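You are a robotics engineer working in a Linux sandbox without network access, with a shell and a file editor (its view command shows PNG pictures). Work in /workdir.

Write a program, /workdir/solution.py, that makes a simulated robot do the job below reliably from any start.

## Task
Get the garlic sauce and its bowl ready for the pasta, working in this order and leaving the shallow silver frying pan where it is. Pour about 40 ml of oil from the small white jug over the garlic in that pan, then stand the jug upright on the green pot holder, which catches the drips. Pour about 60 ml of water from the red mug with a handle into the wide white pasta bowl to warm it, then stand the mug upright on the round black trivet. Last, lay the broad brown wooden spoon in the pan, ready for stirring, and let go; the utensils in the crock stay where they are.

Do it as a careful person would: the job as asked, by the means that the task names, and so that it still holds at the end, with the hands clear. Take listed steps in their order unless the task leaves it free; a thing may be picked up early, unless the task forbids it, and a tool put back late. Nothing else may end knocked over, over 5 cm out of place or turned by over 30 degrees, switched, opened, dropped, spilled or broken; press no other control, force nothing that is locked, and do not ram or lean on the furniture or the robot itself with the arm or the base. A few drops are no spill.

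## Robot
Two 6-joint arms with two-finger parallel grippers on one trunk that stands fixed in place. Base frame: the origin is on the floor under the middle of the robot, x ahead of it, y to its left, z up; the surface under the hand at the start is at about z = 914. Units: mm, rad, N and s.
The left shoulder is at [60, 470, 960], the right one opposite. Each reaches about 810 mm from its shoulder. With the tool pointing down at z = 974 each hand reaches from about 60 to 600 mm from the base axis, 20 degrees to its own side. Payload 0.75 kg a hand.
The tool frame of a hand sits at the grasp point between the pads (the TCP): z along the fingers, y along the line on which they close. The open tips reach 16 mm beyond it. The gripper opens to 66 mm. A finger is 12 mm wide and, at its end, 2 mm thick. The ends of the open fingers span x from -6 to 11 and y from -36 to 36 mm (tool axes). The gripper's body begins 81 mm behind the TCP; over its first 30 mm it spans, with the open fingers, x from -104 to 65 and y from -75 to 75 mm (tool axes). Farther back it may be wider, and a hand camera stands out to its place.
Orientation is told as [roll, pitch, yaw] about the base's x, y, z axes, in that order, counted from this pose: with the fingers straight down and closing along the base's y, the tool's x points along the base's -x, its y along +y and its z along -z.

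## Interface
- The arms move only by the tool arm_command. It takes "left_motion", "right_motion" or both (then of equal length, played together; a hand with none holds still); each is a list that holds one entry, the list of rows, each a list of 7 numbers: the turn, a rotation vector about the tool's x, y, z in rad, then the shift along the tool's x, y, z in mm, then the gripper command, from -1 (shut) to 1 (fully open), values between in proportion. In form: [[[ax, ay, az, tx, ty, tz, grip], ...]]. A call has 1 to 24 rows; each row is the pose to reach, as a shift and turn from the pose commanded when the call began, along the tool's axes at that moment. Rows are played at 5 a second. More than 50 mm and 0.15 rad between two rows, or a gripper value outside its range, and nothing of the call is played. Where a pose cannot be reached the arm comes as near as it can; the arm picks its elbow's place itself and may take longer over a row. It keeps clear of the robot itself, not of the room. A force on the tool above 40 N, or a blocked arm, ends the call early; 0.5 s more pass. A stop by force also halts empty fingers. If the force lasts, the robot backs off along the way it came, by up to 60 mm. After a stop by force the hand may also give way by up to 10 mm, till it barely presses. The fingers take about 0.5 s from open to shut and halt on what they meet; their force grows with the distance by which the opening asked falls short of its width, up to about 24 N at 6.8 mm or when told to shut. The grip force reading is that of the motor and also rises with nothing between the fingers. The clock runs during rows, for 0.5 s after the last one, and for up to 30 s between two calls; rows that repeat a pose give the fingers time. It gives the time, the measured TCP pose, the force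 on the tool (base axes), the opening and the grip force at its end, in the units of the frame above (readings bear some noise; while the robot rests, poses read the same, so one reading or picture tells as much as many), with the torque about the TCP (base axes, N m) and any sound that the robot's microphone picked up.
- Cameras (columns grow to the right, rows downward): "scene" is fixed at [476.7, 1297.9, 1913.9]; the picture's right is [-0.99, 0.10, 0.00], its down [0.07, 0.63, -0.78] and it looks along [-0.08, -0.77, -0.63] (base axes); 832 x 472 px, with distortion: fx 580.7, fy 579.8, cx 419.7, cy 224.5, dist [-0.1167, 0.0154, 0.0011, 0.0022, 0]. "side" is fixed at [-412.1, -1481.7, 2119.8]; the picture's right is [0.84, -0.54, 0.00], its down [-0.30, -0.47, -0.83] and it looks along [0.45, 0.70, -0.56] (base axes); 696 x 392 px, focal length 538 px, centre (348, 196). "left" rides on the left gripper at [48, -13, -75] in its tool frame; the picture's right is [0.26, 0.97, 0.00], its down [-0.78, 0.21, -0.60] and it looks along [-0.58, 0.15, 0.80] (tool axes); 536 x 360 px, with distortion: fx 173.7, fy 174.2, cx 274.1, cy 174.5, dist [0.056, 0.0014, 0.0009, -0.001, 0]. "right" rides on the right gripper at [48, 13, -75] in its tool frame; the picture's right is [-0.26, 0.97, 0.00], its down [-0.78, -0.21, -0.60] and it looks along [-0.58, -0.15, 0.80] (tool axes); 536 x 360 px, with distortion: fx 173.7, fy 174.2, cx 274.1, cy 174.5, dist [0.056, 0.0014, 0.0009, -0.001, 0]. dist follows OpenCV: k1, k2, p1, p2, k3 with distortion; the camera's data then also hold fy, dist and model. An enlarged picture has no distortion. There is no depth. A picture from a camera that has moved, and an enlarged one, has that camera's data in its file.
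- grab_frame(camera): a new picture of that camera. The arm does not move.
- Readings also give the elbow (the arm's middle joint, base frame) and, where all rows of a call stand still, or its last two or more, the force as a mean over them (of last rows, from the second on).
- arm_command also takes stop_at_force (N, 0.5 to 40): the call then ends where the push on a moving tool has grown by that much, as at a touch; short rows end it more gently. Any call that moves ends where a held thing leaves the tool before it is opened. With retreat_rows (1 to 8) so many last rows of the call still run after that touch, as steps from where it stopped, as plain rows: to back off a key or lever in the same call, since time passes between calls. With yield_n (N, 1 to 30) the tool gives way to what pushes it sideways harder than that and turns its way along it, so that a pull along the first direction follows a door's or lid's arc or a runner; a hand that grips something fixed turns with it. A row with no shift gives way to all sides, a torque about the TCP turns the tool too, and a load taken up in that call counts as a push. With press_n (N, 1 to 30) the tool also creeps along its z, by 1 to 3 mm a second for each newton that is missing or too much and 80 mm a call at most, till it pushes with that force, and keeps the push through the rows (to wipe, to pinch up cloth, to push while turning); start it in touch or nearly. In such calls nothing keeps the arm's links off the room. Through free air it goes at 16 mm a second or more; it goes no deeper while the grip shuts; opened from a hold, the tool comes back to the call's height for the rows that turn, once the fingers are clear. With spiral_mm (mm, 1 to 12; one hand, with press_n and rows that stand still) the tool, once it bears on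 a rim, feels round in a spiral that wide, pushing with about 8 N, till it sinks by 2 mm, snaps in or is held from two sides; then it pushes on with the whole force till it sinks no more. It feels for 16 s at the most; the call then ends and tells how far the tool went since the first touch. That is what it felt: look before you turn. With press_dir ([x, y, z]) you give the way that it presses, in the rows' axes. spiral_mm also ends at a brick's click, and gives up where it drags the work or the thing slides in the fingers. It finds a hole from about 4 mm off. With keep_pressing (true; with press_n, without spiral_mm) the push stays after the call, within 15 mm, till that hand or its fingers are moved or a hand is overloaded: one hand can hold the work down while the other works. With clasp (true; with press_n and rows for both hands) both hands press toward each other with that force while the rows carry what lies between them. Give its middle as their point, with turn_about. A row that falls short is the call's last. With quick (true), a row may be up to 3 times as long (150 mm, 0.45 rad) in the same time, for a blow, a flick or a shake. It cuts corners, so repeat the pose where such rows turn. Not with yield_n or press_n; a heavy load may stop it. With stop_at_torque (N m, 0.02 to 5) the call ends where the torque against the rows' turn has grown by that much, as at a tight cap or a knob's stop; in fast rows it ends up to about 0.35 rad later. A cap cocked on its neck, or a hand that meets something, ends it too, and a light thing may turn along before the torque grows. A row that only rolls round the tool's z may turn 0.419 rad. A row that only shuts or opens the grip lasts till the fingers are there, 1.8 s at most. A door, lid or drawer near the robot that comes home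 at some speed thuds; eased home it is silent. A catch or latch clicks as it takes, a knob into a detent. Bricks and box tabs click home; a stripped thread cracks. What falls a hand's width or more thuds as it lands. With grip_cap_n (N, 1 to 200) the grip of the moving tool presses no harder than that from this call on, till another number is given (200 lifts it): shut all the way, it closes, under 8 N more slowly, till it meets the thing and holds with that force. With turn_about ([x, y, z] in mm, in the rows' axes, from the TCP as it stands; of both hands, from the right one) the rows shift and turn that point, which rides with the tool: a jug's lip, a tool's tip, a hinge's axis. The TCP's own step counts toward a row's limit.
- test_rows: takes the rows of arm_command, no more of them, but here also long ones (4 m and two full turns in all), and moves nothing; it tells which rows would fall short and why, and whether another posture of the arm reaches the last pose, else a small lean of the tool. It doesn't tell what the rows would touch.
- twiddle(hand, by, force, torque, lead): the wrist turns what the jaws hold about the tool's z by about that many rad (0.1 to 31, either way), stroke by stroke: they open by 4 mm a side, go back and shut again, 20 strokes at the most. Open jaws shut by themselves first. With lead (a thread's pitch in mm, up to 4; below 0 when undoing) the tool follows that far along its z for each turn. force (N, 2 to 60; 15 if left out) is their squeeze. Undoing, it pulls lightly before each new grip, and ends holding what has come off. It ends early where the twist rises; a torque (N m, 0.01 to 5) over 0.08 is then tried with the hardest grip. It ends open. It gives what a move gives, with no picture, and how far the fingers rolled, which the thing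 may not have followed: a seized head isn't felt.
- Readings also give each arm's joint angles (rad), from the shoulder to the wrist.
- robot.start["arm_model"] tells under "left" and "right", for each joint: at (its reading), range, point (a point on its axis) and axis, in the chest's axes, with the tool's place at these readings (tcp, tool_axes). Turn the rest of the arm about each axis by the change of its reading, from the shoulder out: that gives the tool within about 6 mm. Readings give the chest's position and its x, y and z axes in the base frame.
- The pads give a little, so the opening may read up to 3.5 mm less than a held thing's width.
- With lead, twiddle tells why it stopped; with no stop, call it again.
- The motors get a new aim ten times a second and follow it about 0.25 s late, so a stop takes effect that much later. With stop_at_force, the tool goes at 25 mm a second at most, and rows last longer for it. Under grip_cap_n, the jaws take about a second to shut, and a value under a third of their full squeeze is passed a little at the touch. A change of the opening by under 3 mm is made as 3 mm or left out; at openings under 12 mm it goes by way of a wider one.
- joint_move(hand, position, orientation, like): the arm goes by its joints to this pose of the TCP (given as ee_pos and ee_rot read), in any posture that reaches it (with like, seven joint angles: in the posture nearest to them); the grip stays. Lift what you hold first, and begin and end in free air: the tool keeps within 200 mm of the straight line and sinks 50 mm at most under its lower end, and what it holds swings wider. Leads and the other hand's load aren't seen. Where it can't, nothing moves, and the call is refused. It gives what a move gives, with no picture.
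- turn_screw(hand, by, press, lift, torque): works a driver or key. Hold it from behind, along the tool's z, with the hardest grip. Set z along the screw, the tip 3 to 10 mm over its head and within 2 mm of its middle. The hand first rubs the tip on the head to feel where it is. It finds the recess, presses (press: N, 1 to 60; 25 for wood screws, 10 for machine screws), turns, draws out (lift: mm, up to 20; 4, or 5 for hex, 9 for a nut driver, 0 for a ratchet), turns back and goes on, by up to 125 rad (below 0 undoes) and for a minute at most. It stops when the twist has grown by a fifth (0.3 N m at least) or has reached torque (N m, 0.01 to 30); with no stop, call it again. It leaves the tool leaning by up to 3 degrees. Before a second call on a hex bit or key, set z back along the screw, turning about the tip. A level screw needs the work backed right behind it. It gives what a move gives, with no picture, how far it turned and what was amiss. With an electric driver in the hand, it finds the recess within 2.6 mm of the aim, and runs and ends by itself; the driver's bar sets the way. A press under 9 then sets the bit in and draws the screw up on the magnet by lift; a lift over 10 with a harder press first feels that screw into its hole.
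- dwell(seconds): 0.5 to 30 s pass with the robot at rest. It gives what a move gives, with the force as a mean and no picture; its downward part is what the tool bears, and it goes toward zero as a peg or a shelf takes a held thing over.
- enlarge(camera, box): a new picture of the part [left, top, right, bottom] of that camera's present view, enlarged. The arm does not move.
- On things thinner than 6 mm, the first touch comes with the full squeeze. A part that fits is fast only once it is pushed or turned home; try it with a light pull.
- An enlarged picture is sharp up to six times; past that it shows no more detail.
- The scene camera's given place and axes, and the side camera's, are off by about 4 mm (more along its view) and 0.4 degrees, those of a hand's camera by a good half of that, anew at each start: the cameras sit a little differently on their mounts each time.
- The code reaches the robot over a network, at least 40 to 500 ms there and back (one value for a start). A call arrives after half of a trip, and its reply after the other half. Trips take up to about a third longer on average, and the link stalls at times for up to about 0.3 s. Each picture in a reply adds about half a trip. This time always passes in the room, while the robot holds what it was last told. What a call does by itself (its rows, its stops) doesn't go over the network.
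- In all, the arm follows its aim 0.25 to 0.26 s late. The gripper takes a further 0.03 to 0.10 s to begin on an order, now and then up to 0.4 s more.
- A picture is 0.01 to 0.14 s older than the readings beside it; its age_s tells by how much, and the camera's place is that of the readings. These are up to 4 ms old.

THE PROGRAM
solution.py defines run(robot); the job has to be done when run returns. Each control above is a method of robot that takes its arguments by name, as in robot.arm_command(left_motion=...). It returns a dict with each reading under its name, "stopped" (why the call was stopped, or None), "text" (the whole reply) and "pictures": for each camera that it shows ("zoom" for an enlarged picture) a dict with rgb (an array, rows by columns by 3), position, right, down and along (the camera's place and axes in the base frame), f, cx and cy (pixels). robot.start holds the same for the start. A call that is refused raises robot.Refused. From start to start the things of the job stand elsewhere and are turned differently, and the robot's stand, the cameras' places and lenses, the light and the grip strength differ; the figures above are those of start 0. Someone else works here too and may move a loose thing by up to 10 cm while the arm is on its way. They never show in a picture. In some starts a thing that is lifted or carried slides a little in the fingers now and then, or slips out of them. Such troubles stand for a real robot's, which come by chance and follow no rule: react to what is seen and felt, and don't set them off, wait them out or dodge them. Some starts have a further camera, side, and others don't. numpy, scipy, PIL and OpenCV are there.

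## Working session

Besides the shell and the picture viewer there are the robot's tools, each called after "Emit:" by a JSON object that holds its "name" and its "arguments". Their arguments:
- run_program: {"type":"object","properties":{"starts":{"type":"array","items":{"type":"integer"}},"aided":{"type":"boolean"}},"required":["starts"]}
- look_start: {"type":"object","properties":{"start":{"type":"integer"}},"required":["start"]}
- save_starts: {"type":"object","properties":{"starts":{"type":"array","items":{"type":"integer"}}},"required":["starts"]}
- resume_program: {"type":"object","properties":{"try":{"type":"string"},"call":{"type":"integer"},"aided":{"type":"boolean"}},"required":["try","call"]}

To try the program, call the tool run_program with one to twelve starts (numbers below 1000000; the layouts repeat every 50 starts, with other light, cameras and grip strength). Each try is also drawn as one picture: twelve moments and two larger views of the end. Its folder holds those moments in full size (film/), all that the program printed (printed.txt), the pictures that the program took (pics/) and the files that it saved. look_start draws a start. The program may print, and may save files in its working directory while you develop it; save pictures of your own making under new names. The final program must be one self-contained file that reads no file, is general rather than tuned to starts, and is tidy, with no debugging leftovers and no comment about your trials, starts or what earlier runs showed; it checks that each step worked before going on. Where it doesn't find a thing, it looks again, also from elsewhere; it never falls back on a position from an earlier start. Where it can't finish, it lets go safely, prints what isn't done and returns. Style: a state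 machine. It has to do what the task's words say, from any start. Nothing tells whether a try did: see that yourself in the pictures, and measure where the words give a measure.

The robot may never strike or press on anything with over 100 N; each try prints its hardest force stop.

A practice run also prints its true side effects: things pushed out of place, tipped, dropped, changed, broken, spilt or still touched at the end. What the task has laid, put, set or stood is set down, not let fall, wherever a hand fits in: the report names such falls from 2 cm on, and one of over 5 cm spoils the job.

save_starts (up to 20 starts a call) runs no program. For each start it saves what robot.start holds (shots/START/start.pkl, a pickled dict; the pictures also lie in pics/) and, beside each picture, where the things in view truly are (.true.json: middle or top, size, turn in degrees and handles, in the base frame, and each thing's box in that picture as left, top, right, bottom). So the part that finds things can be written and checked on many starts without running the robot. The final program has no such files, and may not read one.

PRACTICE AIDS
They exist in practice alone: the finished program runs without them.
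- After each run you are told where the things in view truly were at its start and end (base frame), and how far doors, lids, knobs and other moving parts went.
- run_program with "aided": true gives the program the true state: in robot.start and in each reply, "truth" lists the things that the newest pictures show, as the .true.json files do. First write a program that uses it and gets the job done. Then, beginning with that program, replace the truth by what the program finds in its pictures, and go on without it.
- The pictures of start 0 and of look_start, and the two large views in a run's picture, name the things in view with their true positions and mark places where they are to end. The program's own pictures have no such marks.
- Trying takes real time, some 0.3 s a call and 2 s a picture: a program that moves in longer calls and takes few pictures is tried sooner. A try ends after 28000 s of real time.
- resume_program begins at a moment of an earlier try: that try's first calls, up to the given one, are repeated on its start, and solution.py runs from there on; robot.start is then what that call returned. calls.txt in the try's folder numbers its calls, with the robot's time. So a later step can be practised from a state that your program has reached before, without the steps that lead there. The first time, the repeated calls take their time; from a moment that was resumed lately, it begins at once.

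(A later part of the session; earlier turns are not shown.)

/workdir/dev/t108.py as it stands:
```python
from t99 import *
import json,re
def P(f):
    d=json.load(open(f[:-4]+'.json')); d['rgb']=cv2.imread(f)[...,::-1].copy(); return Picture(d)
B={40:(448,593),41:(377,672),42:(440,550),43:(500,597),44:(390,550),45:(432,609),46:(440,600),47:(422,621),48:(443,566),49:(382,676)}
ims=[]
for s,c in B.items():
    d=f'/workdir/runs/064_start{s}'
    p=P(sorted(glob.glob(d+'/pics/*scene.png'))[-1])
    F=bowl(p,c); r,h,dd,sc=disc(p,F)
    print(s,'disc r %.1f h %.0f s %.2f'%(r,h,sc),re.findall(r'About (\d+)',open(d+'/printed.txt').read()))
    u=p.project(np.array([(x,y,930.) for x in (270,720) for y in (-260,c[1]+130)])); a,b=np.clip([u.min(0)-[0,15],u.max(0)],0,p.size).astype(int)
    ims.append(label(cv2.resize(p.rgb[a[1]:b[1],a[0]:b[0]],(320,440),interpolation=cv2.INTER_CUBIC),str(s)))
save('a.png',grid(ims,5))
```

Emit:
{"name": "run_program", "arguments": {"starts": [510,511,512,513,514,515,516,517,518,519]}}

```text
start 510: the program ran to its end; ended at 402 s after 337 calls; force stops 0; side effects: none; picture: runs/068_start510/film.png
truly, at the start (base frame, mm): milk jug middle [410.0, 145.0, 964.0], turned 14.0 degrees; frying pan middle [379.0, -192.0, 978.0], turned -118.0 degrees; pot holder middle [354.0, 317.0, 920.0], turned 2.0 degrees; mug middle [532.0, 164.0, 961.0], turned -94.0 degrees; pasta bowl middle [364.0, 609.0, 936.0], turned 158.0 degrees; trivet middle [560.0, 330.0, 923.0], turned -90.0 degrees; wooden spoon middle [538.0, -494.0, 943.0], turned -90.0 degrees; burner grate middle [422.0, -538.0, 922.0], turned -90.0 degrees; front right burner knob middle [253.0, -519.0, 838.0], turned to 0.0 degrees (shut 0.0, open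 165.0); back right burner knob middle [253.0, -619.0, 838.0], turned to 0.0 degrees (shut 0.0, open 165.0); oven knob middle [253.0, -317.0, 838.0], turned to 0.0 degrees (shut 0.0, open 265.0); stock pot lid middle [649.0, -538.0, 1094.0], turned 0.0 degrees; stock pot middle [649.0, -538.0, 1003.0], turned 0.0 degrees; burner grate middle [646.0, -538.0, 922.0], turned 90.0 degrees; back left burner knob middle [253.0, -15.0, 838.0], turned to 0.0 degrees (shut 0.0, open 165.0); spoon rest middle [661.0, -348.0, 930.0], turned -1.0 degrees
truly, at the end (base frame, mm): milk jug middle [373.0, 295.0, 974.0], turned -44.0 degrees; frying pan middle [379.0, -192.0, 978.0], turned -118.0 degrees; pot holder middle [355.0, 317.0, 920.0], turned 2.0 degrees; mug middle [566.0, 315.0, 979.0], turned -90.0 degrees; pasta bowl middle [364.0, 609.0, 936.0], turned 158.0 degrees; trivet middle [560.0, 330.0, 923.0], turned -90.0 degrees; wooden spoon middle [403.0, -30.0, 973.0], turned 105.0 degrees; back right burner knob middle [253.0, -619.0, 838.0], turned to 0.0 degrees (shut 0.0, open 165.0); front right burner knob middle [253.0, -519.0, 838.0], turned to 0.0 degrees (shut 0.0, open 165.0)
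truly, parts that move: front right burner knob turns from 0 (shut) to 165 (open) degrees: 0 at the start, 0 to 0 on the way, 0 at the end; back right burner knob turns from 0 (shut) to 165 (open) degrees: 0 at the start, 0 to 0 on the way, 0 at the end; oven knob turns from 0 (shut) to 265 (open) degrees: 0 at the start, 0 to 0 on the way, 0 at the end; back left burner knob turns from 0 (shut) to 165 (open) degrees: 0 at the start, 0 to 0 on the way, 0 at the end; hood light knob turns from 0 (shut) to 90 (open) degrees: 90 at the start, 90 to 90 on the way, 90 at the end; front left burner knob turns from 0 (shut) to 165 (open) degrees: 0 at the start, 0 to 0 on the way, 0 at the end; second drawer slides from 0 (shut) to 575 (open) mm: 0 at the start, 0 to 0 on the way, 0 at the end
About 41 ml of oil were poured into the pan.
About 58 ml of water were poured into the bowl.

start 511: the program ran to its end; ended at 394 s after 353 calls; force stops 0; side effects: none; picture: runs/068_start511/film.png
truly, at the start (base frame, mm): milk jug middle [371.0, 210.0, 964.0], turned -107.0 degrees; frying pan middle [429.0, -142.0, 978.0], turned -118.0 degrees; pot holder middle [410.0, 380.0, 920.0], turned -90.0 degrees; mug middle [583.0, 204.0, 961.0], turned -178.0 degrees; pasta bowl middle [421.0, 667.0, 936.0], turned 104.0 degrees; trivet middle [610.0, 380.0, 923.0], turned -90.0 degrees; wooden spoon middle [588.0, -444.0, 943.0], turned -90.0 degrees; burner grate middle [472.0, -488.0, 922.0], turned -90.0 degrees; front right burner knob middle [303.0, -469.0, 838.0], turned to 0.0 degrees (shut 0.0, open 165.0); back right burner knob middle [303.0, -569.0, 838.0], turned to 0.0 degrees (shut 0.0, open 165.0); oven knob middle [303.0, -267.0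, 838.0], turned to 0.0 degrees (shut 0.0, open 265.0); stock pot lid middle [699.0, -488.0, 1094.0], turned 0.0 degrees; stock pot middle [699.0, -488.0, 1003.0], turned 0.0 degrees
truly, at the end (base frame, mm): milk jug middle [412.0, 362.0, 975.0], turned -45.0 degrees; frying pan middle [429.0, -142.0, 978.0], turned -118.0 degrees; pot holder middle [410.0, 380.0, 920.0], turned -90.0 degrees; mug middle [597.0, 365.0, 979.0], turned -148.0 degrees; pasta bowl middle [421.0, 667.0, 936.0], turned 104.0 degrees; trivet middle [610.0, 380.0, 923.0], turned -90.0 degrees; wooden spoon middle [515.0, 4.0, 972.0], turned 60.0 degrees
truly, parts that move: front right burner knob turns from 0 (shut) to 165 (open) degrees: 0 at the start, 0 to 0 on the way, 0 at the end; back right burner knob turns from 0 (shut) to 165 (open) degrees: 0 at the start, 0 to 0 on the way, 0 at the end; oven knob turns from 0 (shut) to 265 (open) degrees: 0 at the start, 0 to 0 on the way, 0 at the end; back left burner knob turns from 0 (shut) to 165 (open) degrees: 0 at the start, 0 to 0 on the way, 0 at the end; front left burner knob turns from 0 (shut) to 165 (open) degrees: 0 at the start, 0 to 0 on the way, 0 at the end
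About 43 ml of oil were poured into the pan.
About 59 ml of water were poured into the bowl.

start 512: the program ran to its end; ended at 443 s after 303 calls; force stops 0; side effects: none; picture: runs/068_start512/film.png
truly, at the start (base frame, mm): milk jug middle [403.0, 198.0, 964.0], turned 164.0 degrees; frying pan middle [479.0, -142.0, 978.0], turned -118.0 degrees; pot holder middle [460.0, 380.0, 920.0], turned -90.0 degrees; mug middle [589.0, 209.0, 961.0], turned 100.0 degrees; pasta bowl middle [498.0, 722.0, 936.0], turned 5.0 degrees; trivet middle [660.0, 380.0, 923.0], turned -90.0 degrees; wooden spoon middle [638.0, -444.0, 943.0], turned -90.0 degrees; burner grate middle [522.0, -488.0, 922.0], turned -90.0 degrees; front right burner knob middle [353.0, -469.0, 838.0], turned to 0.0 degrees (shut 0.0, open 165.0); back right burner knob middle [353.0, -569.0, 838.0], turned to 0.0 degrees (shut 0.0, open 165.0); oven knob middle [353.0, -267.0, 838.0], turned to 0.0 degrees (shut 0.0, open 265.0); back left burner knob middle [353.0, 35.0, 838.0], turned to 0.0 degrees (shut 0.0, open 165.0)
truly, at the end (base frame, mm): milk jug middle [455.0, 367.0, 975.0], turned -45.0 degrees; frying pan middle [479.0, -142.0, 978.0], turned -118.0 degrees; pot holder middle [460.0, 380.0, 920.0], turned -90.0 degrees; mug middle [646.0, 397.0, 979.0], turned 121.0 degrees; pasta bowl middle [498.0, 722.0, 936.0], turned 5.0 degrees; trivet middle [660.0, 380.0, 923.0], turned -90.0 degrees; wooden spoon middle [562.0, 11.0, 972.0], turned 60.0 degrees
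truly, parts that move: front right burner knob turns from 0 (shut) to 165 (open) degrees: 0 at the start, 0 to 0 on the way, 0 at the end; back right burner knob turns from 0 (shut) to 165 (open) degrees: 0 at the start, 0 to 0 on the way, 0 at the end; oven knob turns from 0 (shut) to 265 (open) degrees: 0 at the start, 0 to 0 on the way, 0 at the end; back left burner knob turns from 0 (shut) to 165 (open) degrees: 0 at the start, 0 to 0 on the way, 0 at the end; front left burner knob turns from 0 (shut) to 165 (open) degrees: 0 at the start, 0 to 0 on the way, 0 at the end; top drawer slides from 0 (shut) to 575 (open) mm: 0 at the start, 0 to 0 on the way, 0 at the end; second drawer slides from 0 (shut) to 575 (open) mm: 0 at the start, 0 to 0 on the way, 0 at the end
About 39 ml of oil were poured into the pan.
About 62 ml of water were poured into the bowl.

start 513: the program ran to its end; ended at 470 s after 328 calls; force stops 0; side effects: none; picture: runs/068_start513/film.png
truly, at the start (base frame, mm): milk jug middle [400.0, 182.0, 964.0], turned -90.0 degrees; frying pan middle [429.0, -142.0, 978.0], turned -118.0 degrees; pot holder middle [385.0, 401.0, 920.0], turned -13.0 degrees; mug middle [530.0, 202.0, 961.0], turned -90.0 degrees; pasta bowl middle [395.0, 678.0, 936.0], turned 177.0 degrees; trivet middle [610.0, 380.0, 923.0], turned -90.0 degrees; wooden spoon middle [588.0, -444.0, 943.0], turned -90.0 degrees; burner grate middle [472.0, -488.0, 922.0], turned -90.0 degrees; front right burner knob middle [303.0, -469.0, 838.0], turned to 0.0 degrees (shut 0.0, open 165.0); back right burner knob middle [303.0, -569.0, 838.0], turned to 0.0 degrees (shut 0.0, open 165.0); oven knob middle [303.0, -267.0, 838.0],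 turned to 0.0 degrees (shut 0.0, open 265.0); back left burner knob middle [303.0, 35.0, 838.0], turned to 0.0 degrees (shut 0.0, open 165.0); stock pot lid middle [699.0, -488.0, 1094.0], turned 0.0 degrees; burner grate middle [472.0, -50.0, 922.0], turned -90.0 degrees; stock pot middle [699.0, -488.0, 1003.0], turned 0.0 degrees
truly, at the end (base frame, mm): milk jug middle [402.0, 377.0, 975.0], turned -45.0 degrees; frying pan middle [429.0, -142.0, 978.0], turned -118.0 degrees; pot holder middle [386.0, 401.0, 920.0], turned -13.0 degrees; mug middle [605.0, 368.0, 979.0], turned -61.0 degrees; pasta bowl middle [395.0, 678.0, 936.0], turned 177.0 degrees; trivet middle [610.0, 380.0, 923.0], turned -90.0 degrees; wooden spoon middle [520.0, 7.0, 972.0], turned 60.0 degrees; back right burner knob middle [303.0, -569.0, 838.0], turned to 0.0 degrees (shut 0.0, open 165.0)
truly, parts that move: front right burner knob turns from 0 (shut) to 165 (open) degrees: 0 at the start, 0 to 0 on the way, 0 at the end; back right burner knob turns from 0 (shut) to 165 (open) degrees: 0 at the start, 0 to 0 on the way, 0 at the end; oven knob turns from 0 (shut) to 265 (open) degrees: 0 at the start, 0 to 0 on the way, 0 at the end; back left burner knob turns from 0 (shut) to 165 (open) degrees: 0 at the start, 0 to 0 on the way, 0 at the end; hood light knob turns from 0 (shut) to 90 (open) degrees: 90 at the start, 90 to 90 on the way, 90 at the end; front left burner knob turns from 0 (shut) to 165 (open) degrees: 0 at the start, 0 to 0 on the way, 0 at the end; top drawer slides from 0 (shut) to 575 (open) mm: 0 at the start, 0 to 0 on the way, 0 at the end; second drawer slides from 0 (shut) to 575 (open) mm: 0 at the start, 0 to 0 on the way, 0 at the end
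About 41 ml of oil were poured into the pan.
About 60 ml of water were poured into the bowl.

start 514: the program ran to its end; ended at 386 s after 335 calls; force stops 0; side effects: none; picture: runs/068_start514/film.png
truly, at the start (base frame, mm): milk jug middle [400.0, 132.0, 964.0], turned -90.0 degrees; frying pan middle [429.0, -192.0, 978.0], turned -118.0 degrees; pot holder middle [410.0, 330.0, 920.0], turned -90.0 degrees; mug middle [584.0, 159.0, 961.0], turned 7.0 degrees; pasta bowl middle [427.0, 592.0, 936.0], turned -162.0 degrees; trivet middle [610.0, 330.0, 923.0], turned -90.0 degrees; wooden spoon middle [588.0, -494.0, 943.0], turned -90.0 degrees; burner grate middle [472.0, -538.0, 922.0], turned -90.0 degrees; front right burner knob middle [303.0, -519.0, 838.0], turned to 0.0 degrees (shut 0.0, open 165.0); back right burner knob middle [303.0, -619.0, 838.0], turned to 0.0 degrees (shut 0.0, open 165.0); oven knob middle [303.0, -317.0, 838.0], turned to 0.0 degrees (shut 0.0, open 265.0); back left burner knob middle [303.0, -15.0, 838.0], turned to 0.0 degrees (shut 0.0, open 165.0); stock pot lid middle [699.0, -538.0, 1094.0], turned 0.0 degrees; burner grate middle [472.0, -100.0, 922.0], turned -90.0 degrees; stock pot middle [699.0, -538.0, 1003.0], turned 0.0 degrees
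truly, at the end (base frame, mm): milk jug middle [415.0, 318.0, 975.0], turned -45.0 degrees; frying pan middle [429.0, -192.0, 978.0], turned -118.0 degrees; pot holder middle [410.0, 329.0, 920.0], turned -90.0 degrees; mug middle [630.0, 341.0, 979.0], turned 30.0 degrees; pasta bowl middle [427.0, 592.0, 936.0], turned -162.0 degrees; trivet middle [610.0, 330.0, 923.0], turned -90.0 degrees; wooden spoon middle [453.0, -37.0, 972.0], turned 105.0 degrees; back right burner knob middle [303.0, -619.0, 838.0], turned to 0.0 degrees (shut 0.0, open 165.0); front right burner knob middle [303.0, -519.0, 838.0], turned to 0.0 degrees (shut 0.0, open 165.0)
truly, parts that move: front right burner knob turns from 0 (shut) to 165 (open) degrees: 0 at the start, 0 to 0 on the way, 0 at the end; back right burner knob turns from 0 (shut) to 165 (open) degrees: 0 at the start, 0 to 0 on the way, 0 at the end; oven knob turns from 0 (shut) to 265 (open) degrees: 0 at the start, 0 to 0 on the way, 0 at the end; back left burner knob turns from 0 (shut) to 165 (open) degrees: 0 at the start, 0 to 0 on the way, 0 at the end; hood light knob turns from 0 (shut) to 90 (open) degrees: 90 at the start, 90 to 90 on the way, 90 at the end; front left burner knob turns from 0 (shut) to 165 (open) degrees: 0 at the start, 0 to 0 on the way, 0 at the end; top drawer slides from 0 (shut) to 575 (open) mm: 0 at the start, 0 to 0 on the way, 0 at the end; second drawer slides from 0 (shut) to 575 (open) mm: 0 at the start, 0 to 0 on the way, 0 at the end
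About 40 ml of oil were poured into the pan.
About 61 ml of water were poured into the bowl.

start 515: the program ran to its end; ended at 564 s after 397 calls; force stops 0; side effects: none; picture: runs/068_start515/film.png
truly, at the start (base frame, mm): milk jug middle [379.0, 173.0, 964.0], turned -173.0 degrees; frying pan middle [429.0, -192.0, 978.0], turned -118.0 degrees; pot holder middle [410.0, 330.0, 920.0], turned -90.0 degrees; mug middle [522.0, 154.0, 961.0], turned 165.0 degrees; pasta bowl middle [419.0, 638.0, 936.0], turned 168.0 degrees; trivet middle [610.0, 330.0, 923.0], turned -90.0 degrees; wooden spoon middle [588.0, -494.0, 943.0], turned -90.0 degrees; burner grate middle [472.0, -538.0, 922.0], turned -90.0 degrees; front right burner knob middle [303.0, -519.0, 838.0], turned to 0.0 degrees (shut 0.0, open 165.0); back right burner knob middle [303.0, -619.0, 838.0], turned to 0.0 degrees (shut 0.0, open 165.0); oven knob middle [303.0, -317.0, 838.0], turned to 0.0 degrees (shut 0.0, open 265.0); stock pot lid middle [699.0, -538.0, 1094.0], turned 0.0 degrees; stock pot middle [699.0, -538.0, 1003.0], turned 0.0 degrees
truly, at the end (base frame, mm): milk jug middle [416.0, 313.0, 975.0], turned -45.0 degrees; frying pan middle [429.0, -192.0, 978.0], turned -118.0 degrees; pot holder middle [411.0, 329.0, 920.0], turned -90.0 degrees; mug middle [602.0, 345.0, 979.0], turned 136.0 degrees; pasta bowl middle [419.0, 638.0, 936.0], turned 168.0 degrees; trivet middle [610.0, 330.0, 923.0], turned -90.0 degrees; wooden spoon middle [459.0, -39.0, 971.0], turned 105.0 degrees; front right burner knob middle [303.0, -519.0, 838.0], turned to 0.0 degrees (shut 0.0, open 165.0)
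truly, parts that move: front right burner knob turns from 0 (shut) to 165 (open) degrees: 0 at the start, 0 to 0 on the way, 0 at the end; back right burner knob turns from 0 (shut) to 165 (open) degrees: 0 at the start, 0 to 0 on the way, 0 at the end; oven knob turns from 0 (shut) to 265 (open) degrees: 0 at the start, 0 to 0 on the way, 0 at the end; front left burner knob turns from 0 (shut) to 165 (open) degrees: 0 at the start, 0 to 0 on the way, 0 at the end; back left burner knob turns from 0 (shut) to 165 (open) degrees: 0 at the start, 0 to 0 on the way, 0 at the end; second drawer slides from 0 (shut) to 575 (open) mm: 0 at the start, 0 to 0 on the way, 0 at the end
About 39 ml of oil were poured into the pan.
TAKE: the left arm stopped in row 10 (left hand): the held thing left the tool; the commanded pose is now the measured one
About 57 ml of water were poured into the bowl.

start 516: the program ran to its end; ended at 548 s after 404 calls; force stops 0; side effects: none; picture: runs/068_start516/film.png
truly, at the start (base frame, mm): milk jug middle [340.0, 99.0, 964.0], turned 157.0 degrees; frying pan middle [379.0, -242.0, 978.0], turned -118.0 degrees; pot holder middle [360.0, 280.0, 920.0], turned -90.0 degrees; mug middle [469.0, 106.0, 961.0], turned -84.0 degrees; pasta bowl middle [390.0, 601.0, 936.0], turned -79.0 degrees; trivet middle [560.0, 280.0, 923.0], turned -90.0 degrees; wooden spoon middle [538.0, -544.0, 943.0], turned -90.0 degrees; burner grate middle [422.0, -588.0, 922.0], turned -90.0 degrees; front right burner knob middle [253.0, -569.0, 838.0], turned to 0.0 degrees (shut 0.0, open 165.0); oven knob middle [253.0, -367.0, 838.0], turned to 0.0 degrees (shut 0.0, open 265.0); stock pot lid middle [649.0, -588.0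, 1094.0], turned 0.0 degrees; back right burner knob middle [253.0, -669.0, 838.0], turned to 0.0 degrees (shut 0.0, open 165.0); stock pot middle [649.0, -588.0, 1003.0], turned 0.0 degrees; burner grate middle [422.0, -150.0, 922.0], turned -90.0 degrees; spoon rest middle [661.0, -398.0, 930.0], turned -1.0 degrees; burner grate middle [646.0, -588.0, 922.0], turned 90.0 degrees
truly, at the end (base frame, mm): milk jug middle [363.0, 283.0, 974.0], turned -46.0 degrees; frying pan middle [379.0, -242.0, 978.0], turned -118.0 degrees; pot holder middle [360.0, 279.0, 920.0], turned -90.0 degrees; mug middle [574.0, 272.0, 979.0], turned -59.0 degrees; pasta bowl middle [390.0, 601.0, 936.0], turned -78.0 degrees; trivet middle [560.0, 280.0, 923.0], turned -90.0 degrees; wooden spoon middle [385.0, -87.0, 973.0], turned 119.0 degrees; front right burner knob middle [253.0, -569.0, 838.0], turned to 0.0 degrees (shut 0.0, open 165.0); burner grate middle [424.0, -588.0, 922.0], turned -91.0 degrees
truly, parts that move: front right burner knob turns from 0 (shut) to 165 (open) degrees: 0 at the start, 0 to 0 on the way, 0 at the end; oven knob turns from 0 (shut) to 265 (open) degrees: 0 at the start, 0 to 0 on the way, 0 at the end; back right burner knob turns from 0 (shut) to 165 (open) degrees: 0 at the start, 0 to 0 on the way, 0 at the end; back left burner knob turns from 0 (shut) to 165 (open) degrees: 0 at the start, 0 to 0 on the way, 0 at the end; front left burner knob turns from 0 (shut) to 165 (open) degrees: 0 at the start, 0 to 0 on the way, 0 at the end; hood light knob turns from 0 (shut) to 90 (open) degrees: 90 at the start, 90 to 90 on the way, 90 at the end; top drawer slides from 0 (shut) to 575 (open) mm: 0 at the start, 0 to 0 on the way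, 0 at the end; second drawer slides from 0 (shut) to 575 (open) mm: 0 at the start, 0 to 0 on the way, 0 at the end
About 38 ml of oil were poured into the pan.
About 55 ml of water were poured into the bowl.

start 517: the program ran to its end; ended at 408 s after 334 calls; force stops 0; side effects: none; picture: runs/068_start517/film.png
truly, at the start (base frame, mm): milk jug middle [318.0, 163.0, 964.0], turned -153.0 degrees; frying pan middle [379.0, -192.0, 978.0], turned -118.0 degrees; pot holder middle [360.0, 330.0, 920.0], turned -90.0 degrees; mug middle [467.0, 156.0, 961.0], turned -2.0 degrees; pasta bowl middle [349.0, 568.0, 936.0], turned -100.0 degrees; trivet middle [560.0, 330.0, 923.0], turned -90.0 degrees; wooden spoon middle [538.0, -494.0, 943.0], turned -90.0 degrees; burner grate middle [422.0, -538.0, 922.0], turned -90.0 degrees; front right burner knob middle [253.0, -519.0, 838.0], turned to 0.0 degrees (shut 0.0, open 165.0); back right burner knob middle [253.0, -619.0, 838.0], turned to 0.0 degrees (shut 0.0, open 165.0); oven knob middle [253.0, -317.0, 838.0], turned to 0.0 degrees (shut 0.0, open 265.0); stock pot lid middle [649.0, -538.0, 1094.0], turned 0.0 degrees; stock pot middle [649.0, -538.0, 1003.0], turned 0.0 degrees; burner grate middle [646.0, -538.0, 922.0], turned 90.0 degrees; burner grate middle [422.0, -100.0, 922.0], turned -90.0 degrees; spoon rest middle [661.0, -348.0, 930.0], turned -1.0 degrees
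truly, at the end (base frame, mm): milk jug middle [353.0, 317.0, 975.0], turned -45.0 degrees; frying pan middle [379.0, -192.0, 978.0], turned -118.0 degrees; pot holder middle [361.0, 329.0, 920.0], turned -90.0 degrees; mug middle [560.0, 315.0, 979.0], turned -75.0 degrees; pasta bowl middle [349.0, 568.0, 936.0], turned -100.0 degrees; trivet middle [560.0, 330.0, 923.0], turned -90.0 degrees; wooden spoon middle [394.0, -29.0, 973.0], turned 105.0 degrees
truly, parts that move: front right burner knob turns from 0 (shut) to 165 (open) degrees: 0 at the start, 0 to 0 on the way, 0 at the end; back right burner knob turns from 0 (shut) to 165 (open) degrees: 0 at the start, 0 to 0 on the way, 0 at the end; oven knob turns from 0 (shut) to 265 (open) degrees: 0 at the start, 0 to 0 on the way, 0 at the end; front left burner knob turns from 0 (shut) to 165 (open) degrees: 0 at the start, 0 to 0 on the way, 0 at the end
About 38 ml of oil were poured into the pan.
About 57 ml of water were poured into the bowl.

start 518: the program ran to its end; ended at 483 s after 351 calls; force stops 0; side effects: none; picture: runs/068_start518/film.png
truly, at the start (base frame, mm): milk jug middle [411.0, 175.0, 964.0], turned 170.0 degrees; frying pan middle [429.0, -192.0, 978.0], turned -118.0 degrees; pot holder middle [407.0, 372.0, 920.0], turned -3.0 degrees; mug middle [558.0, 157.0, 961.0], turned -152.0 degrees; pasta bowl middle [409.0, 631.0, 936.0], turned 93.0 degrees; trivet middle [610.0, 330.0, 923.0], turned -90.0 degrees; wooden spoon middle [588.0, -494.0, 943.0], turned -90.0 degrees; burner grate middle [472.0, -538.0, 922.0], turned -90.0 degrees; front right burner knob middle [303.0, -519.0, 838.0], turned to 0.0 degrees (shut 0.0, open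 165.0); back right burner knob middle [303.0, -619.0, 838.0], turned to 0.0 degrees (shut 0.0, open 165.0); oven knob middle [303.0, -317.0, 838.0], turned to 0.0 degrees (shut 0.0, open 265.0); stock pot lid middle [699.0, -538.0, 1094.0], turned 0.0 degrees; back left burner knob middle [303.0, -15.0, 838.0], turned to 0.0 degrees (shut 0.0, open 165.0); stock pot middle [699.0, -538.0, 1003.0], turned 0.0 degrees
truly, at the end (base frame, mm): milk jug middle [415.0, 351.0, 974.0], turned -44.0 degrees; frying pan middle [429.0, -192.0, 978.0], turned -118.0 degrees; pot holder middle [408.0, 372.0, 920.0], turned -3.0 degrees; mug middle [583.0, 333.0, 979.0], turned 180.0 degrees; pasta bowl middle [409.0, 631.0, 936.0], turned 93.0 degrees; trivet middle [610.0, 330.0, 923.0], turned -90.0 degrees; wooden spoon middle [466.0, -21.0, 974.0], turned 90.0 degrees; back right burner knob middle [303.0, -619.0, 838.0], turned to 0.0 degrees (shut 0.0, open 165.0)
truly, parts that move: front right burner knob turns from 0 (shut) to 165 (open) degrees: 0 at the start, 0 to 0 on the way, 0 at the end; back right burner knob turns from 0 (shut) to 165 (open) degrees: 0 at the start, 0 to 0 on the way, 0 at the end; oven knob turns from 0 (shut) to 265 (open) degrees: 0 at the start, 0 to 0 on the way, 0 at the end; back left burner knob turns from 0 (shut) to 165 (open) degrees: 0 at the start, 0 to 0 on the way, 0 at the end; hood light knob turns from 0 (shut) to 90 (open) degrees: 90 at the start, 90 to 90 on the way, 90 at the end; front left burner knob turns from 0 (shut) to 165 (open) degrees: 0 at the start, 0 to 0 on the way, 0 at the end; top drawer slides from 0 (shut) to 575 (open) mm: 0 at the start, 0 to 0 on the way, 0 at the end; second drawer slides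 from 0 (shut) to 575 (open) mm: 0 at the start, 0 to 0 on the way, 0 at the end
About 40 ml of oil were poured into the pan.
About 69 ml of water were poured into the bowl.

start 519: the program ran to its end; ended at 532 s after 376 calls; force stops 0; side effects: none; picture: runs/068_start519/film.png
truly, at the start (base frame, mm): milk jug middle [387.0, 164.0, 964.0], turned -155.0 degrees; frying pan middle [429.0, -192.0, 978.0], turned -118.0 degrees; pot holder middle [410.0, 330.0, 920.0], turned -90.0 degrees; mug middle [579.0, 152.0, 961.0], turned -28.0 degrees; pasta bowl middle [434.0, 582.0, 936.0], turned -1.0 degrees; trivet middle [610.0, 330.0, 923.0], turned -90.0 degrees; wooden spoon middle [588.0, -494.0, 943.0], turned -90.0 degrees; burner grate middle [472.0, -538.0, 922.0], turned -90.0 degrees; front right burner knob middle [303.0, -519.0, 838.0], turned to 0.0 degrees (shut 0.0, open 165.0); back right burner knob middle [303.0, -619.0, 838.0], turned to 0.0 degrees (shut 0.0, open 165.0); oven knob middle [303.0, -317.0, 838.0], turned to 0.0 degrees (shut 0.0, open 265.0); stock pot lid middle [699.0, -538.0, 1094.0], turned 0.0 degrees; back left burner knob middle [303.0, -15.0, 838.0], turned to 0.0 degrees (shut 0.0, open 165.0); stock pot middle [699.0, -538.0, 1003.0], turned 0.0 degrees; burner grate middle [472.0, -100.0, 922.0], turned -90.0 degrees
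truly, at the end (base frame, mm): milk jug middle [408.0, 311.0, 975.0], turned -45.0 degrees; frying pan middle [429.0, -192.0, 978.0], turned -118.0 degrees; pot holder middle [410.0, 330.0, 920.0], turned -90.0 degrees; mug middle [620.0, 338.0, 979.0], turned 45.0 degrees; pasta bowl middle [434.0, 582.0, 936.0], turned -1.0 degrees; trivet middle [610.0, 330.0, 923.0], turned -90.0 degrees; wooden spoon middle [474.0, -40.0, 971.0], turned 90.0 degrees; back right burner knob middle [303.0, -619.0, 838.0], turned to 0.0 degrees (shut 0.0, open 165.0); front right burner knob middle [303.0, -519.0, 838.0], turned to 0.0 degrees (shut 0.0, open 165.0)
truly, parts that move: front right burner knob turns from 0 (shut) to 165 (open) degrees: 0 at the start, 0 to 0 on the way, 0 at the end; back right burner knob turns from 0 (shut) to 165 (open) degrees: 0 at the start, 0 to 0 on the way, 0 at the end; oven knob turns from 0 (shut) to 265 (open) degrees: 0 at the start, 0 to 0 on the way, 0 at the end; back left burner knob turns from 0 (shut) to 165 (open) degrees: 0 at the start, 0 to 0 on the way, 0 at the end; front left burner knob turns from 0 (shut) to 165 (open) degrees: 0 at the start, 0 to 0 on the way, 0 at the end; top drawer slides from 0 (shut) to 575 (open) mm: 0 at the start, 0 to 0 on the way, 0 at the end; second drawer slides from 0 (shut) to 575 (open) mm: 0 at the start, 0 to 0 on the way, 0 at the end
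About 39 ml of oil were poured into the pan.
About 57 ml of water were poured into the bowl.
```

```bash
cd /workdir/dev; sed -e 's/^B=.*/B={510:(364,609),511:(421,667),512:(498,722),513:(395,678),514:(427,592),515:(419,638),516:(390,601),517:(349,568),518:(409,631),519:(434,582)}/' -e 's/064_start/068_start/' t108.py > t108c.py; python3 t108c.py; cat t99.py | head -60
```

```text
510 disc r 56.1 h 9 s 0.08 ['41', '58']
511 disc r 55.9 h 13 s 0.13 ['43', '59']
512 disc r 56.2 h 14 s 0.06 ['39', '62']
513 disc r 56.2 h 12 s 0.08 ['41', '60']
514 disc r 55.7 h 12 s 0.18 ['40', '61']
515 disc r 55.7 h 13 s 0.17 ['39', '57']
516 disc r 55.5 h 12 s 0.10 ['38', '55']
517 disc r 55.1 h 16 s 0.04 ['38', '57']
518 disc r 56.3 h 17 s 0.08 ['40', '69']
519 disc r 56.0 h 16 s 0.04 ['39', '57']
from lib import *
def disc(p,F,r0=52,h0=16,rs=np.arange(40,64,.25),hs=np.arange(8,24,1.)):
    a=around(120); g=np.log(cv2.GaussianBlur(p.rgb.astype(np.float32),(0,0),.6)[...,0]+12)
    def val(r,h,d=(0,0)): return p.sample(g,p.project(apply(F,polar(r,a,h)+[*d,0]))[None])[0]
    def score(r,h,d=(0,0)): return np.mean(np.tanh((val(r+1.5,h,d)-val(r-1.5,h,d))/.05))
    S=np.array([[score(r,h) for r in rs] for h in hs]); i,j=np.unravel_index(S.argmax(),S.shape)
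    from scipy.optimize import minimize
    def sc(x): return -np.mean(val(x[0]+1.5,x[1],(x[2],x[3]))-val(x[0]-1.5,x[1],(x[2],x[3])))
    x0=np.array([rs[j],hs[i],0,0]); R=minimize(lambda x:sc([x[0],hs[i],x[1],x[2]]),[rs[j],0,0],method='Nelder-Mead',options=dict(initial_simplex=np.array([rs[j],0,0])+np.vstack([np.zeros(3),np.eye(3)*.7]),xatol=.02))
    return R.x[0],hs[i],R.x[1:],-R.fun
def bowl(p,c):
    F=pose(position=[*c[:2],914.])
    for k in (8,2): F=fit_shape(p,BOWL,F,np.eye(6)[3:5]*k).pose
    return F
if __name__=='__main__':
  W=pickle.load(open('bowls.pkl','rb')); R=[]
  for w in W:
    p=pic_of(w['last']); F=bowl(p,w['centre']); r,h,d,s=disc(p,F); R.append((w['poured'],r,h,s,w['name']))
  for x in sorted(R,key=lambda x:x[1]): print('%5.1f r %.2f h %2.0f s %.2f %s'%x)
```

View /workdir/viz/a.png

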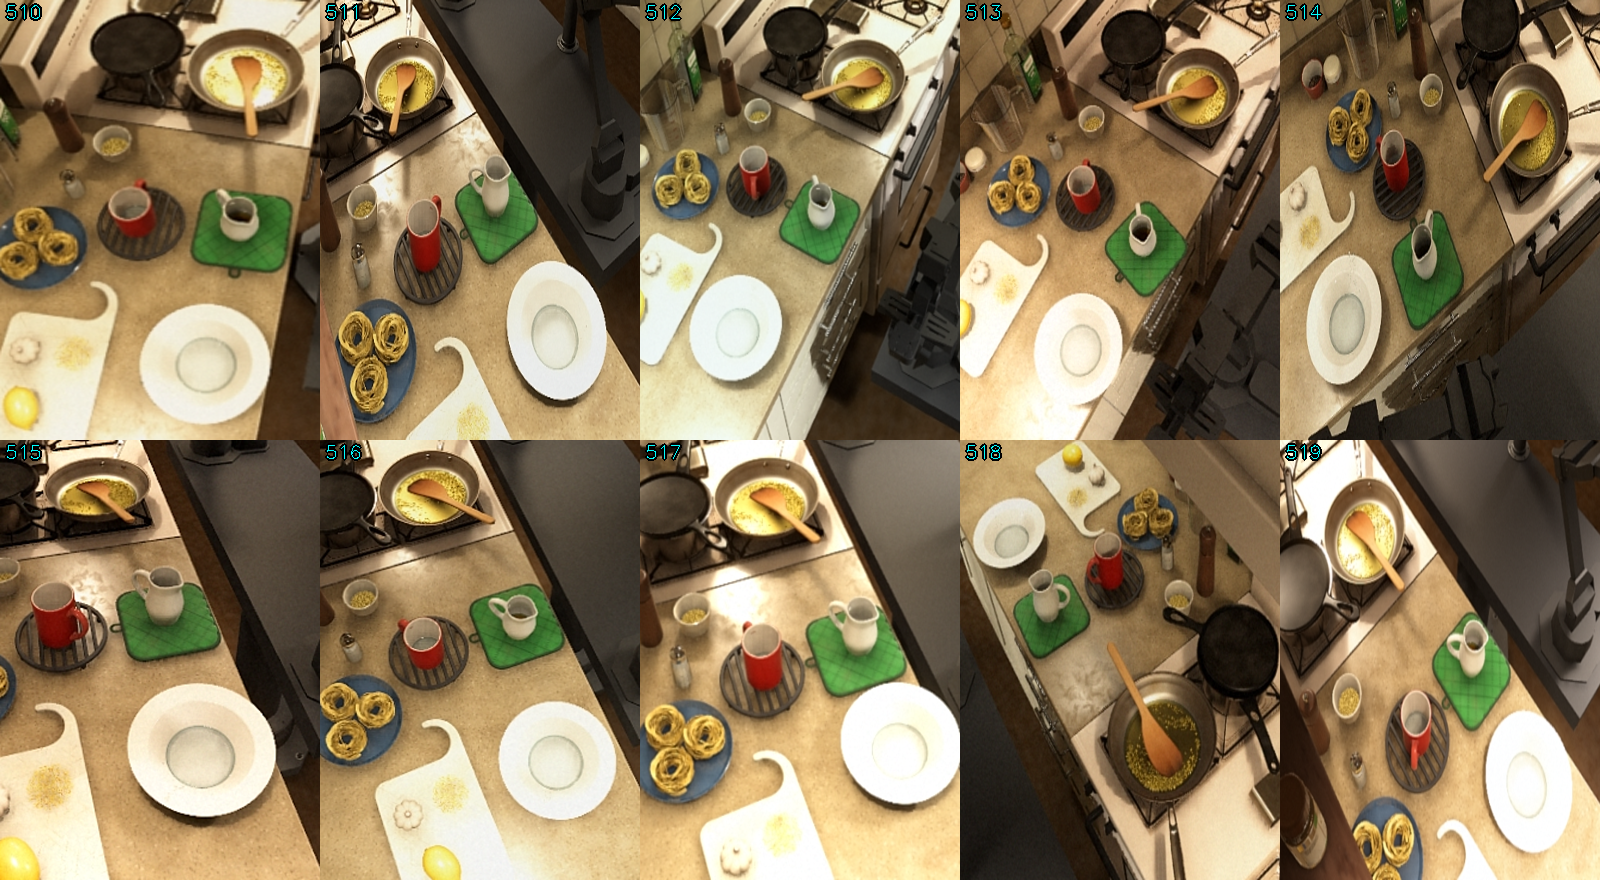

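```bash
cd /workdir/runs; grep -n "dwell" 068_start518/calls.txt; sed -n '/^2[0-9][0-9] /p' 068_start518/calls.txt | awk '{printf "%s:%s:%s ", $1,$2,$4} END{print ""}'; ls 068_start518/pics | sed -n 1,400p | tr '\n' ' ' | cut -c1-3000; echo; awk '{printf "%s:%s:%s ", $1,$2,$4} END{print ""}' 068_start515/calls.txt | cut -c3200-7000
```

```text
85:85 135.0 s dwell
112:112 160.4 s dwell
139:139 185.8 s dwell
240:240 322.0 s dwell
267:267 352.2 s dwell
200:271.1:arm_command 201:271.4:grab_frame 202:271.9:enlarge 203:272.2:enlarge 204:278.9:arm_command 205:284.4:arm_command 206:286.7:arm_command 207:287.0:grab_frame 208:287.5:enlarge 209:287.9:enlarge 210:288.9:grab_frame 211:289.3:grab_frame 212:289.6:grab_frame 213:292.3:arm_command 214:292.5:grab_frame 215:293.0:enlarge 216:293.4:enlarge 217:294.5:enlarge 218:296.9:arm_command 219:297.1:grab_frame 220:297.7:enlarge 221:298.1:enlarge 222:299.2:enlarge 223:301.6:arm_command 224:301.9:grab_frame 225:302.5:enlarge 226:302.8:enlarge 227:303.7:enlarge 228:304.2:grab_frame 229:304.6:grab_frame 230:304.9:grab_frame 231:311.1:arm_command 232:312.6:arm_command 233:312.9:grab_frame 234:313.4:enlarge 235:313.8:enlarge 236:316.4:arm_command 237:316.7:grab_frame 238:317.2:enlarge 239:317.6:enlarge 240:322.0:dwell 241:325.3:arm_command 242:325.6:grab_frame 243:326.1:enlarge 244:326.4:enlarge 245:327.5:enlarge 246:329.9:arm_command 247:330.1:grab_frame 248:330.6:enlarge 249:331.0:enlarge 250:331.9:enlarge 251:334.1:arm_command 252:334.3:grab_frame 253:334.9:enlarge 254:335.2:enlarge 255:336.2:enlarge 256:336.7:grab_frame 257:337.0:grab_frame 258:337.4:grab_frame 259:342.8:arm_command 260:343.0:grab_frame 261:343.5:enlarge 262:343.9:enlarge 263:346.6:arm_command 264:346.9:grab_frame 265:347.4:enlarge 266:347.7:enlarge 267:352.2:dwell 268:355.6:arm_command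 269:355.8:grab_frame 270:356.3:enlarge 271:356.7:enlarge 272:357.6:enlarge 273:359.9:arm_command 274:360.1:grab_frame 275:360.7:enlarge 276:361.1:enlarge 277:362.0:enlarge 278:364.2:arm_command 279:364.4:grab_frame 280:364.9:enlarge 281:365.3:enlarge 282:366.2:enlarge 283:371.2:arm_command 284:371.4:grab_frame 285:371.9:enlarge 286:372.3:enlarge 287:379.3:arm_command 288:384.8:arm_command 289:389.1:arm_command 290:389.4:grab_frame 291:389.9:enlarge 292:390.4:enlarge 293:391.5:grab_frame 294:391.9:grab_frame 295:392.2:grab_frame 296:395.3:arm_command 297:396.4:arm_command 298:397.5:arm_command 299:398.7:arm_command 
000_left.json 000_left.png 000_right.json 000_right.png 000_scene.json 000_scene.png 000_side.json 000_side.png 005_left.json 005_left.png 007_left.json 007_left.png 010_left.json 010_left.png 012_left.json 012_left.png 015_left.json 015_left.png 021_right.json 021_right.png 024_right.json 024_right.png 026_right.json 026_right.png 029_right.json 029_right.png 032_right.json 032_right.png 036_scene.json 036_scene.png 037_side.json 037_side.png 038_zoom.json 038_zoom.png 040_zoom.json 040_zoom.png 041_zoom.json 041_zoom.png 042_zoom.json 042_zoom.png 046_zoom.json 046_zoom.png 050_zoom.json 050_zoom.png 052_zoom.json 052_zoom.png 055_left.json 055_left.png 056_zoom.json 056_zoom.png 057_zoom.json 057_zoom.png 060_left.json 060_left.png 061_zoom.json 061_zoom.png 062_zoom.json 062_zoom.png 068_left.json 068_left.png 069_zoom.json 069_zoom.png 070_zoom.json 070_zoom.png 071_scene.json 071_scene.png 072_side.json 072_side.png 073_left.json 073_left.png 075_left.json 075_left.png 076_zoom.json 076_zoom.png 077_zoom.json 077_zoom.png 079_zoom.json 079_zoom.png 081_left.json 081_left.png 082_zoom.json 082_zoom.png 083_zoom.json 083_zoom.png 084_zoom.json 084_zoom.png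 087_left.json 087_left.png 088_zoom.json 088_zoom.png 089_zoom.json 089_zoom.png 090_zoom.json 090_zoom.png 091_scene.json 091_scene.png 092_side.json 092_side.png 093_left.json 093_left.png 095_left.json 095_left.png 096_zoom.json 096_zoom.png 097_zoom.json 097_zoom.png 100_left.json 100_left.png 101_zoom.json 101_zoom.png 102_zoom.json 102_zoom.png 106_left.json 106_left.png 107_zoom.json 107_zoom.png 108_zoom.json 108_zoom.png 109_zoom.json 109_zoom.png 111_left.json 111_left.png 112_zoom.json 112_zoom.png 113_zoom.json 113_zoom.png 114_zoom.json 114_zoom.png 117_left.json 117_left.png 118_zoom.json 118_zoom.png 119_zoom.json 119_zoom.png 120_zoom.json 120_zoom.png 121_scene.json 121_scene.png 122_side.json 122_side.png 123_left.json 123_left.png 125_left.json 125_left.png 126_zoom.json 126_zoom.png 127_zoom.json 127_zoom.png 129_left.json 129_left.png 130_zoom.json 130_zoom.png 131_zoom.json 131_zoom.png 135_left.json 135_left.png 136_zoom.json 136_zoom.png 137_zoom.json 137_zoom.png 138_zoom.json 138_zoom.png 141_left.json 141_left.png 142_zoom.json 142_zoom.png 143_zoom.json 143_zoom.png 144_zoom.json 144_zoom.png 146_left.json 146_left.png 147_zoom.json 147_zoom.png 148_zoom.json 148_zoom.png 149_zoom.json 149_zoom.png 150_scene.json 150_scene.png 151_side.json 151_side.png 152_left.json 152_left.png 154_left.json 154_left.png 155_zoom.json 155_zoom.png 156_zoom.json 156_zoom.png 158_left.json 158_left.png 159_zoom.json 159_zoom.png 160_zoom.json 160_zoom.png 164_left.json 164_left.png 165_zoom.json 165_zoom.png 166_zoom.json 166_zoom.png 167_zoom.json 167_zoom.png 169_left.json 169_left.png 170_zoom.json 170_zoom.png 171_zoom.json 171_zoom.png 172_zoom.json 172_zoom.png 175_left.json 175_left.png 176_zoom.json 176_zoom.png 177_zoom.json 177_zoom.png 178_zoom.json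 178_zoom.png 180_le

230.6:arm_command 169:230.9:enlarge 170:232.2:arm_command 171:233.4:arm_command 172:234.5:arm_command 173:234.8:enlarge 174:237.2:arm_command 175:237.4:grab_frame 176:237.9:enlarge 177:238.2:enlarge 178:242.1:arm_command 179:244.8:arm_command 180:247.0:joint_move 181:249.2:joint_move 182:249.5:grab_frame 183:249.8:grab_frame 184:252.8:enlarge 185:253.6:enlarge 186:261.4:joint_move 187:263.6:joint_move 188:263.9:enlarge 189:266.2:arm_command 190:268.6:arm_command 191:269.7:arm_command 192:270.9:arm_command 193:272.0:arm_command 194:272.2:enlarge 195:273.6:arm_command 196:274.8:arm_command 197:275.0:enlarge 198:277.2:arm_command 199:278.4:arm_command 200:278.6:enlarge 201:281.1:arm_command 202:281.3:grab_frame 203:281.8:enlarge 204:282.2:enlarge 205:285.7:arm_command 206:285.9:grab_frame 207:286.6:enlarge 208:287.0:enlarge 209:289.4:arm_command 210:294.9:arm_command 211:297.5:arm_command 212:298.6:arm_command 213:299.8:arm_command 214:300.9:arm_command 215:302.0:arm_command 216:303.2:arm_command 217:304.3:arm_command 218:304.6:grab_frame 219:305.1:enlarge 220:305.4:enlarge 221:309.0:arm_command 222:311.7:arm_command 223:311.9:enlarge 224:315.0:joint_move 225:317.2:joint_move 226:317.5:grab_frame 227:317.8:grab_frame 228:324.7:joint_move 229:326.9:joint_move 230:327.2:enlarge 231:332.4:enlarge 232:334.5:arm_command 233:336.9:arm_command 234:338.0:arm_command 235:338.2:enlarge 236:340.4:arm_command 237:341.6:arm_command 238:342.7:arm_command 239:343.9:arm_command 240:344.1:enlarge 241:346.5:arm_command 242:346.8:grab_frame 243:347.3:enlarge 244:347.6:enlarge 245:353.1:arm_command 246:353.4:grab_frame 247:353.9:enlarge 248:354.2:enlarge 249:361.0:arm_command 250:366.6:arm_command 251:371.5:arm_command 252:371.7:grab_frame 253:372.3:enlarge 254:372.6:enlarge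 255:373.7:grab_frame 256:374.0:grab_frame 257:374.4:grab_frame 258:377.1:arm_command 259:377.3:grab_frame 260:377.8:enlarge 261:378.2:enlarge 262:379.2:enlarge 263:381.6:arm_command 264:381.8:grab_frame 265:382.3:enlarge 266:382.7:enlarge 267:383.7:enlarge 268:385.8:arm_command 269:386.1:grab_frame 270:386.6:enlarge 271:386.9:enlarge 272:387.8:enlarge 273:388.3:grab_frame 274:388.6:grab_frame 275:389.0:grab_frame 276:395.1:arm_command 277:396.5:arm_command 278:396.7:grab_frame 279:397.2:enlarge 280:397.6:enlarge 281:400.6:arm_command 282:400.8:grab_frame 283:401.3:enlarge 284:401.7:enlarge 285:406.2:dwell 286:409.8:arm_command 287:410.0:grab_frame 288:410.5:enlarge 289:410.9:enlarge 290:411.9:enlarge 291:414.1:arm_command 292:414.3:grab_frame 293:414.8:enlarge 294:415.2:enlarge 295:416.2:enlarge 296:418.4:arm_command 297:418.6:grab_frame 298:419.1:enlarge 299:419.5:enlarge 300:420.5:enlarge 301:420.9:grab_frame 302:421.2:grab_frame 303:421.6:grab_frame 304:426.2:arm_command 305:426.5:grab_frame 306:426.9:enlarge 307:427.3:enlarge 308:430.0:arm_command 309:430.2:grab_frame 310:430.7:enlarge 311:431.1:enlarge 312:435.4:dwell 313:438.8:arm_command 314:439.0:grab_frame 315:439.5:enlarge 316:439.9:enlarge 317:440.9:enlarge 318:443.0:arm_command 319:443.2:grab_frame 320:443.7:enlarge 321:444.1:enlarge 322:445.1:enlarge 323:447.3:arm_command 324:447.5:grab_frame 325:448.0:enlarge 326:448.4:enlarge 327:449.3:enlarge 328:453.6:arm_command 329:453.9:grab_frame 330:454.4:enlarge 331:454.7:enlarge 332:461.2:arm_command 333:466.7:arm_command 334:469.1:arm_command 335:469.3:grab_frame 336:469.8:enlarge 337:470.1:enlarge 338:471.2:grab_frame 339:471.6:grab_frame 340:471.9:grab_frame 341:474.8:arm_command 342:475.9:arm_command 343:477.1:arm_command 344:478.2:arm_command 345:479.4:arm_command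 346:480.5:arm_command 347:481.7:arm_command 348:481.9:grab_frame 349:482.4:enlarge 350:482.7:enlarge 351:485.5:arm_command 352:488.2:arm_command 353:488.5:enlarge 354:491.3:joint_move 355:493.2:joint_move 356:49
```

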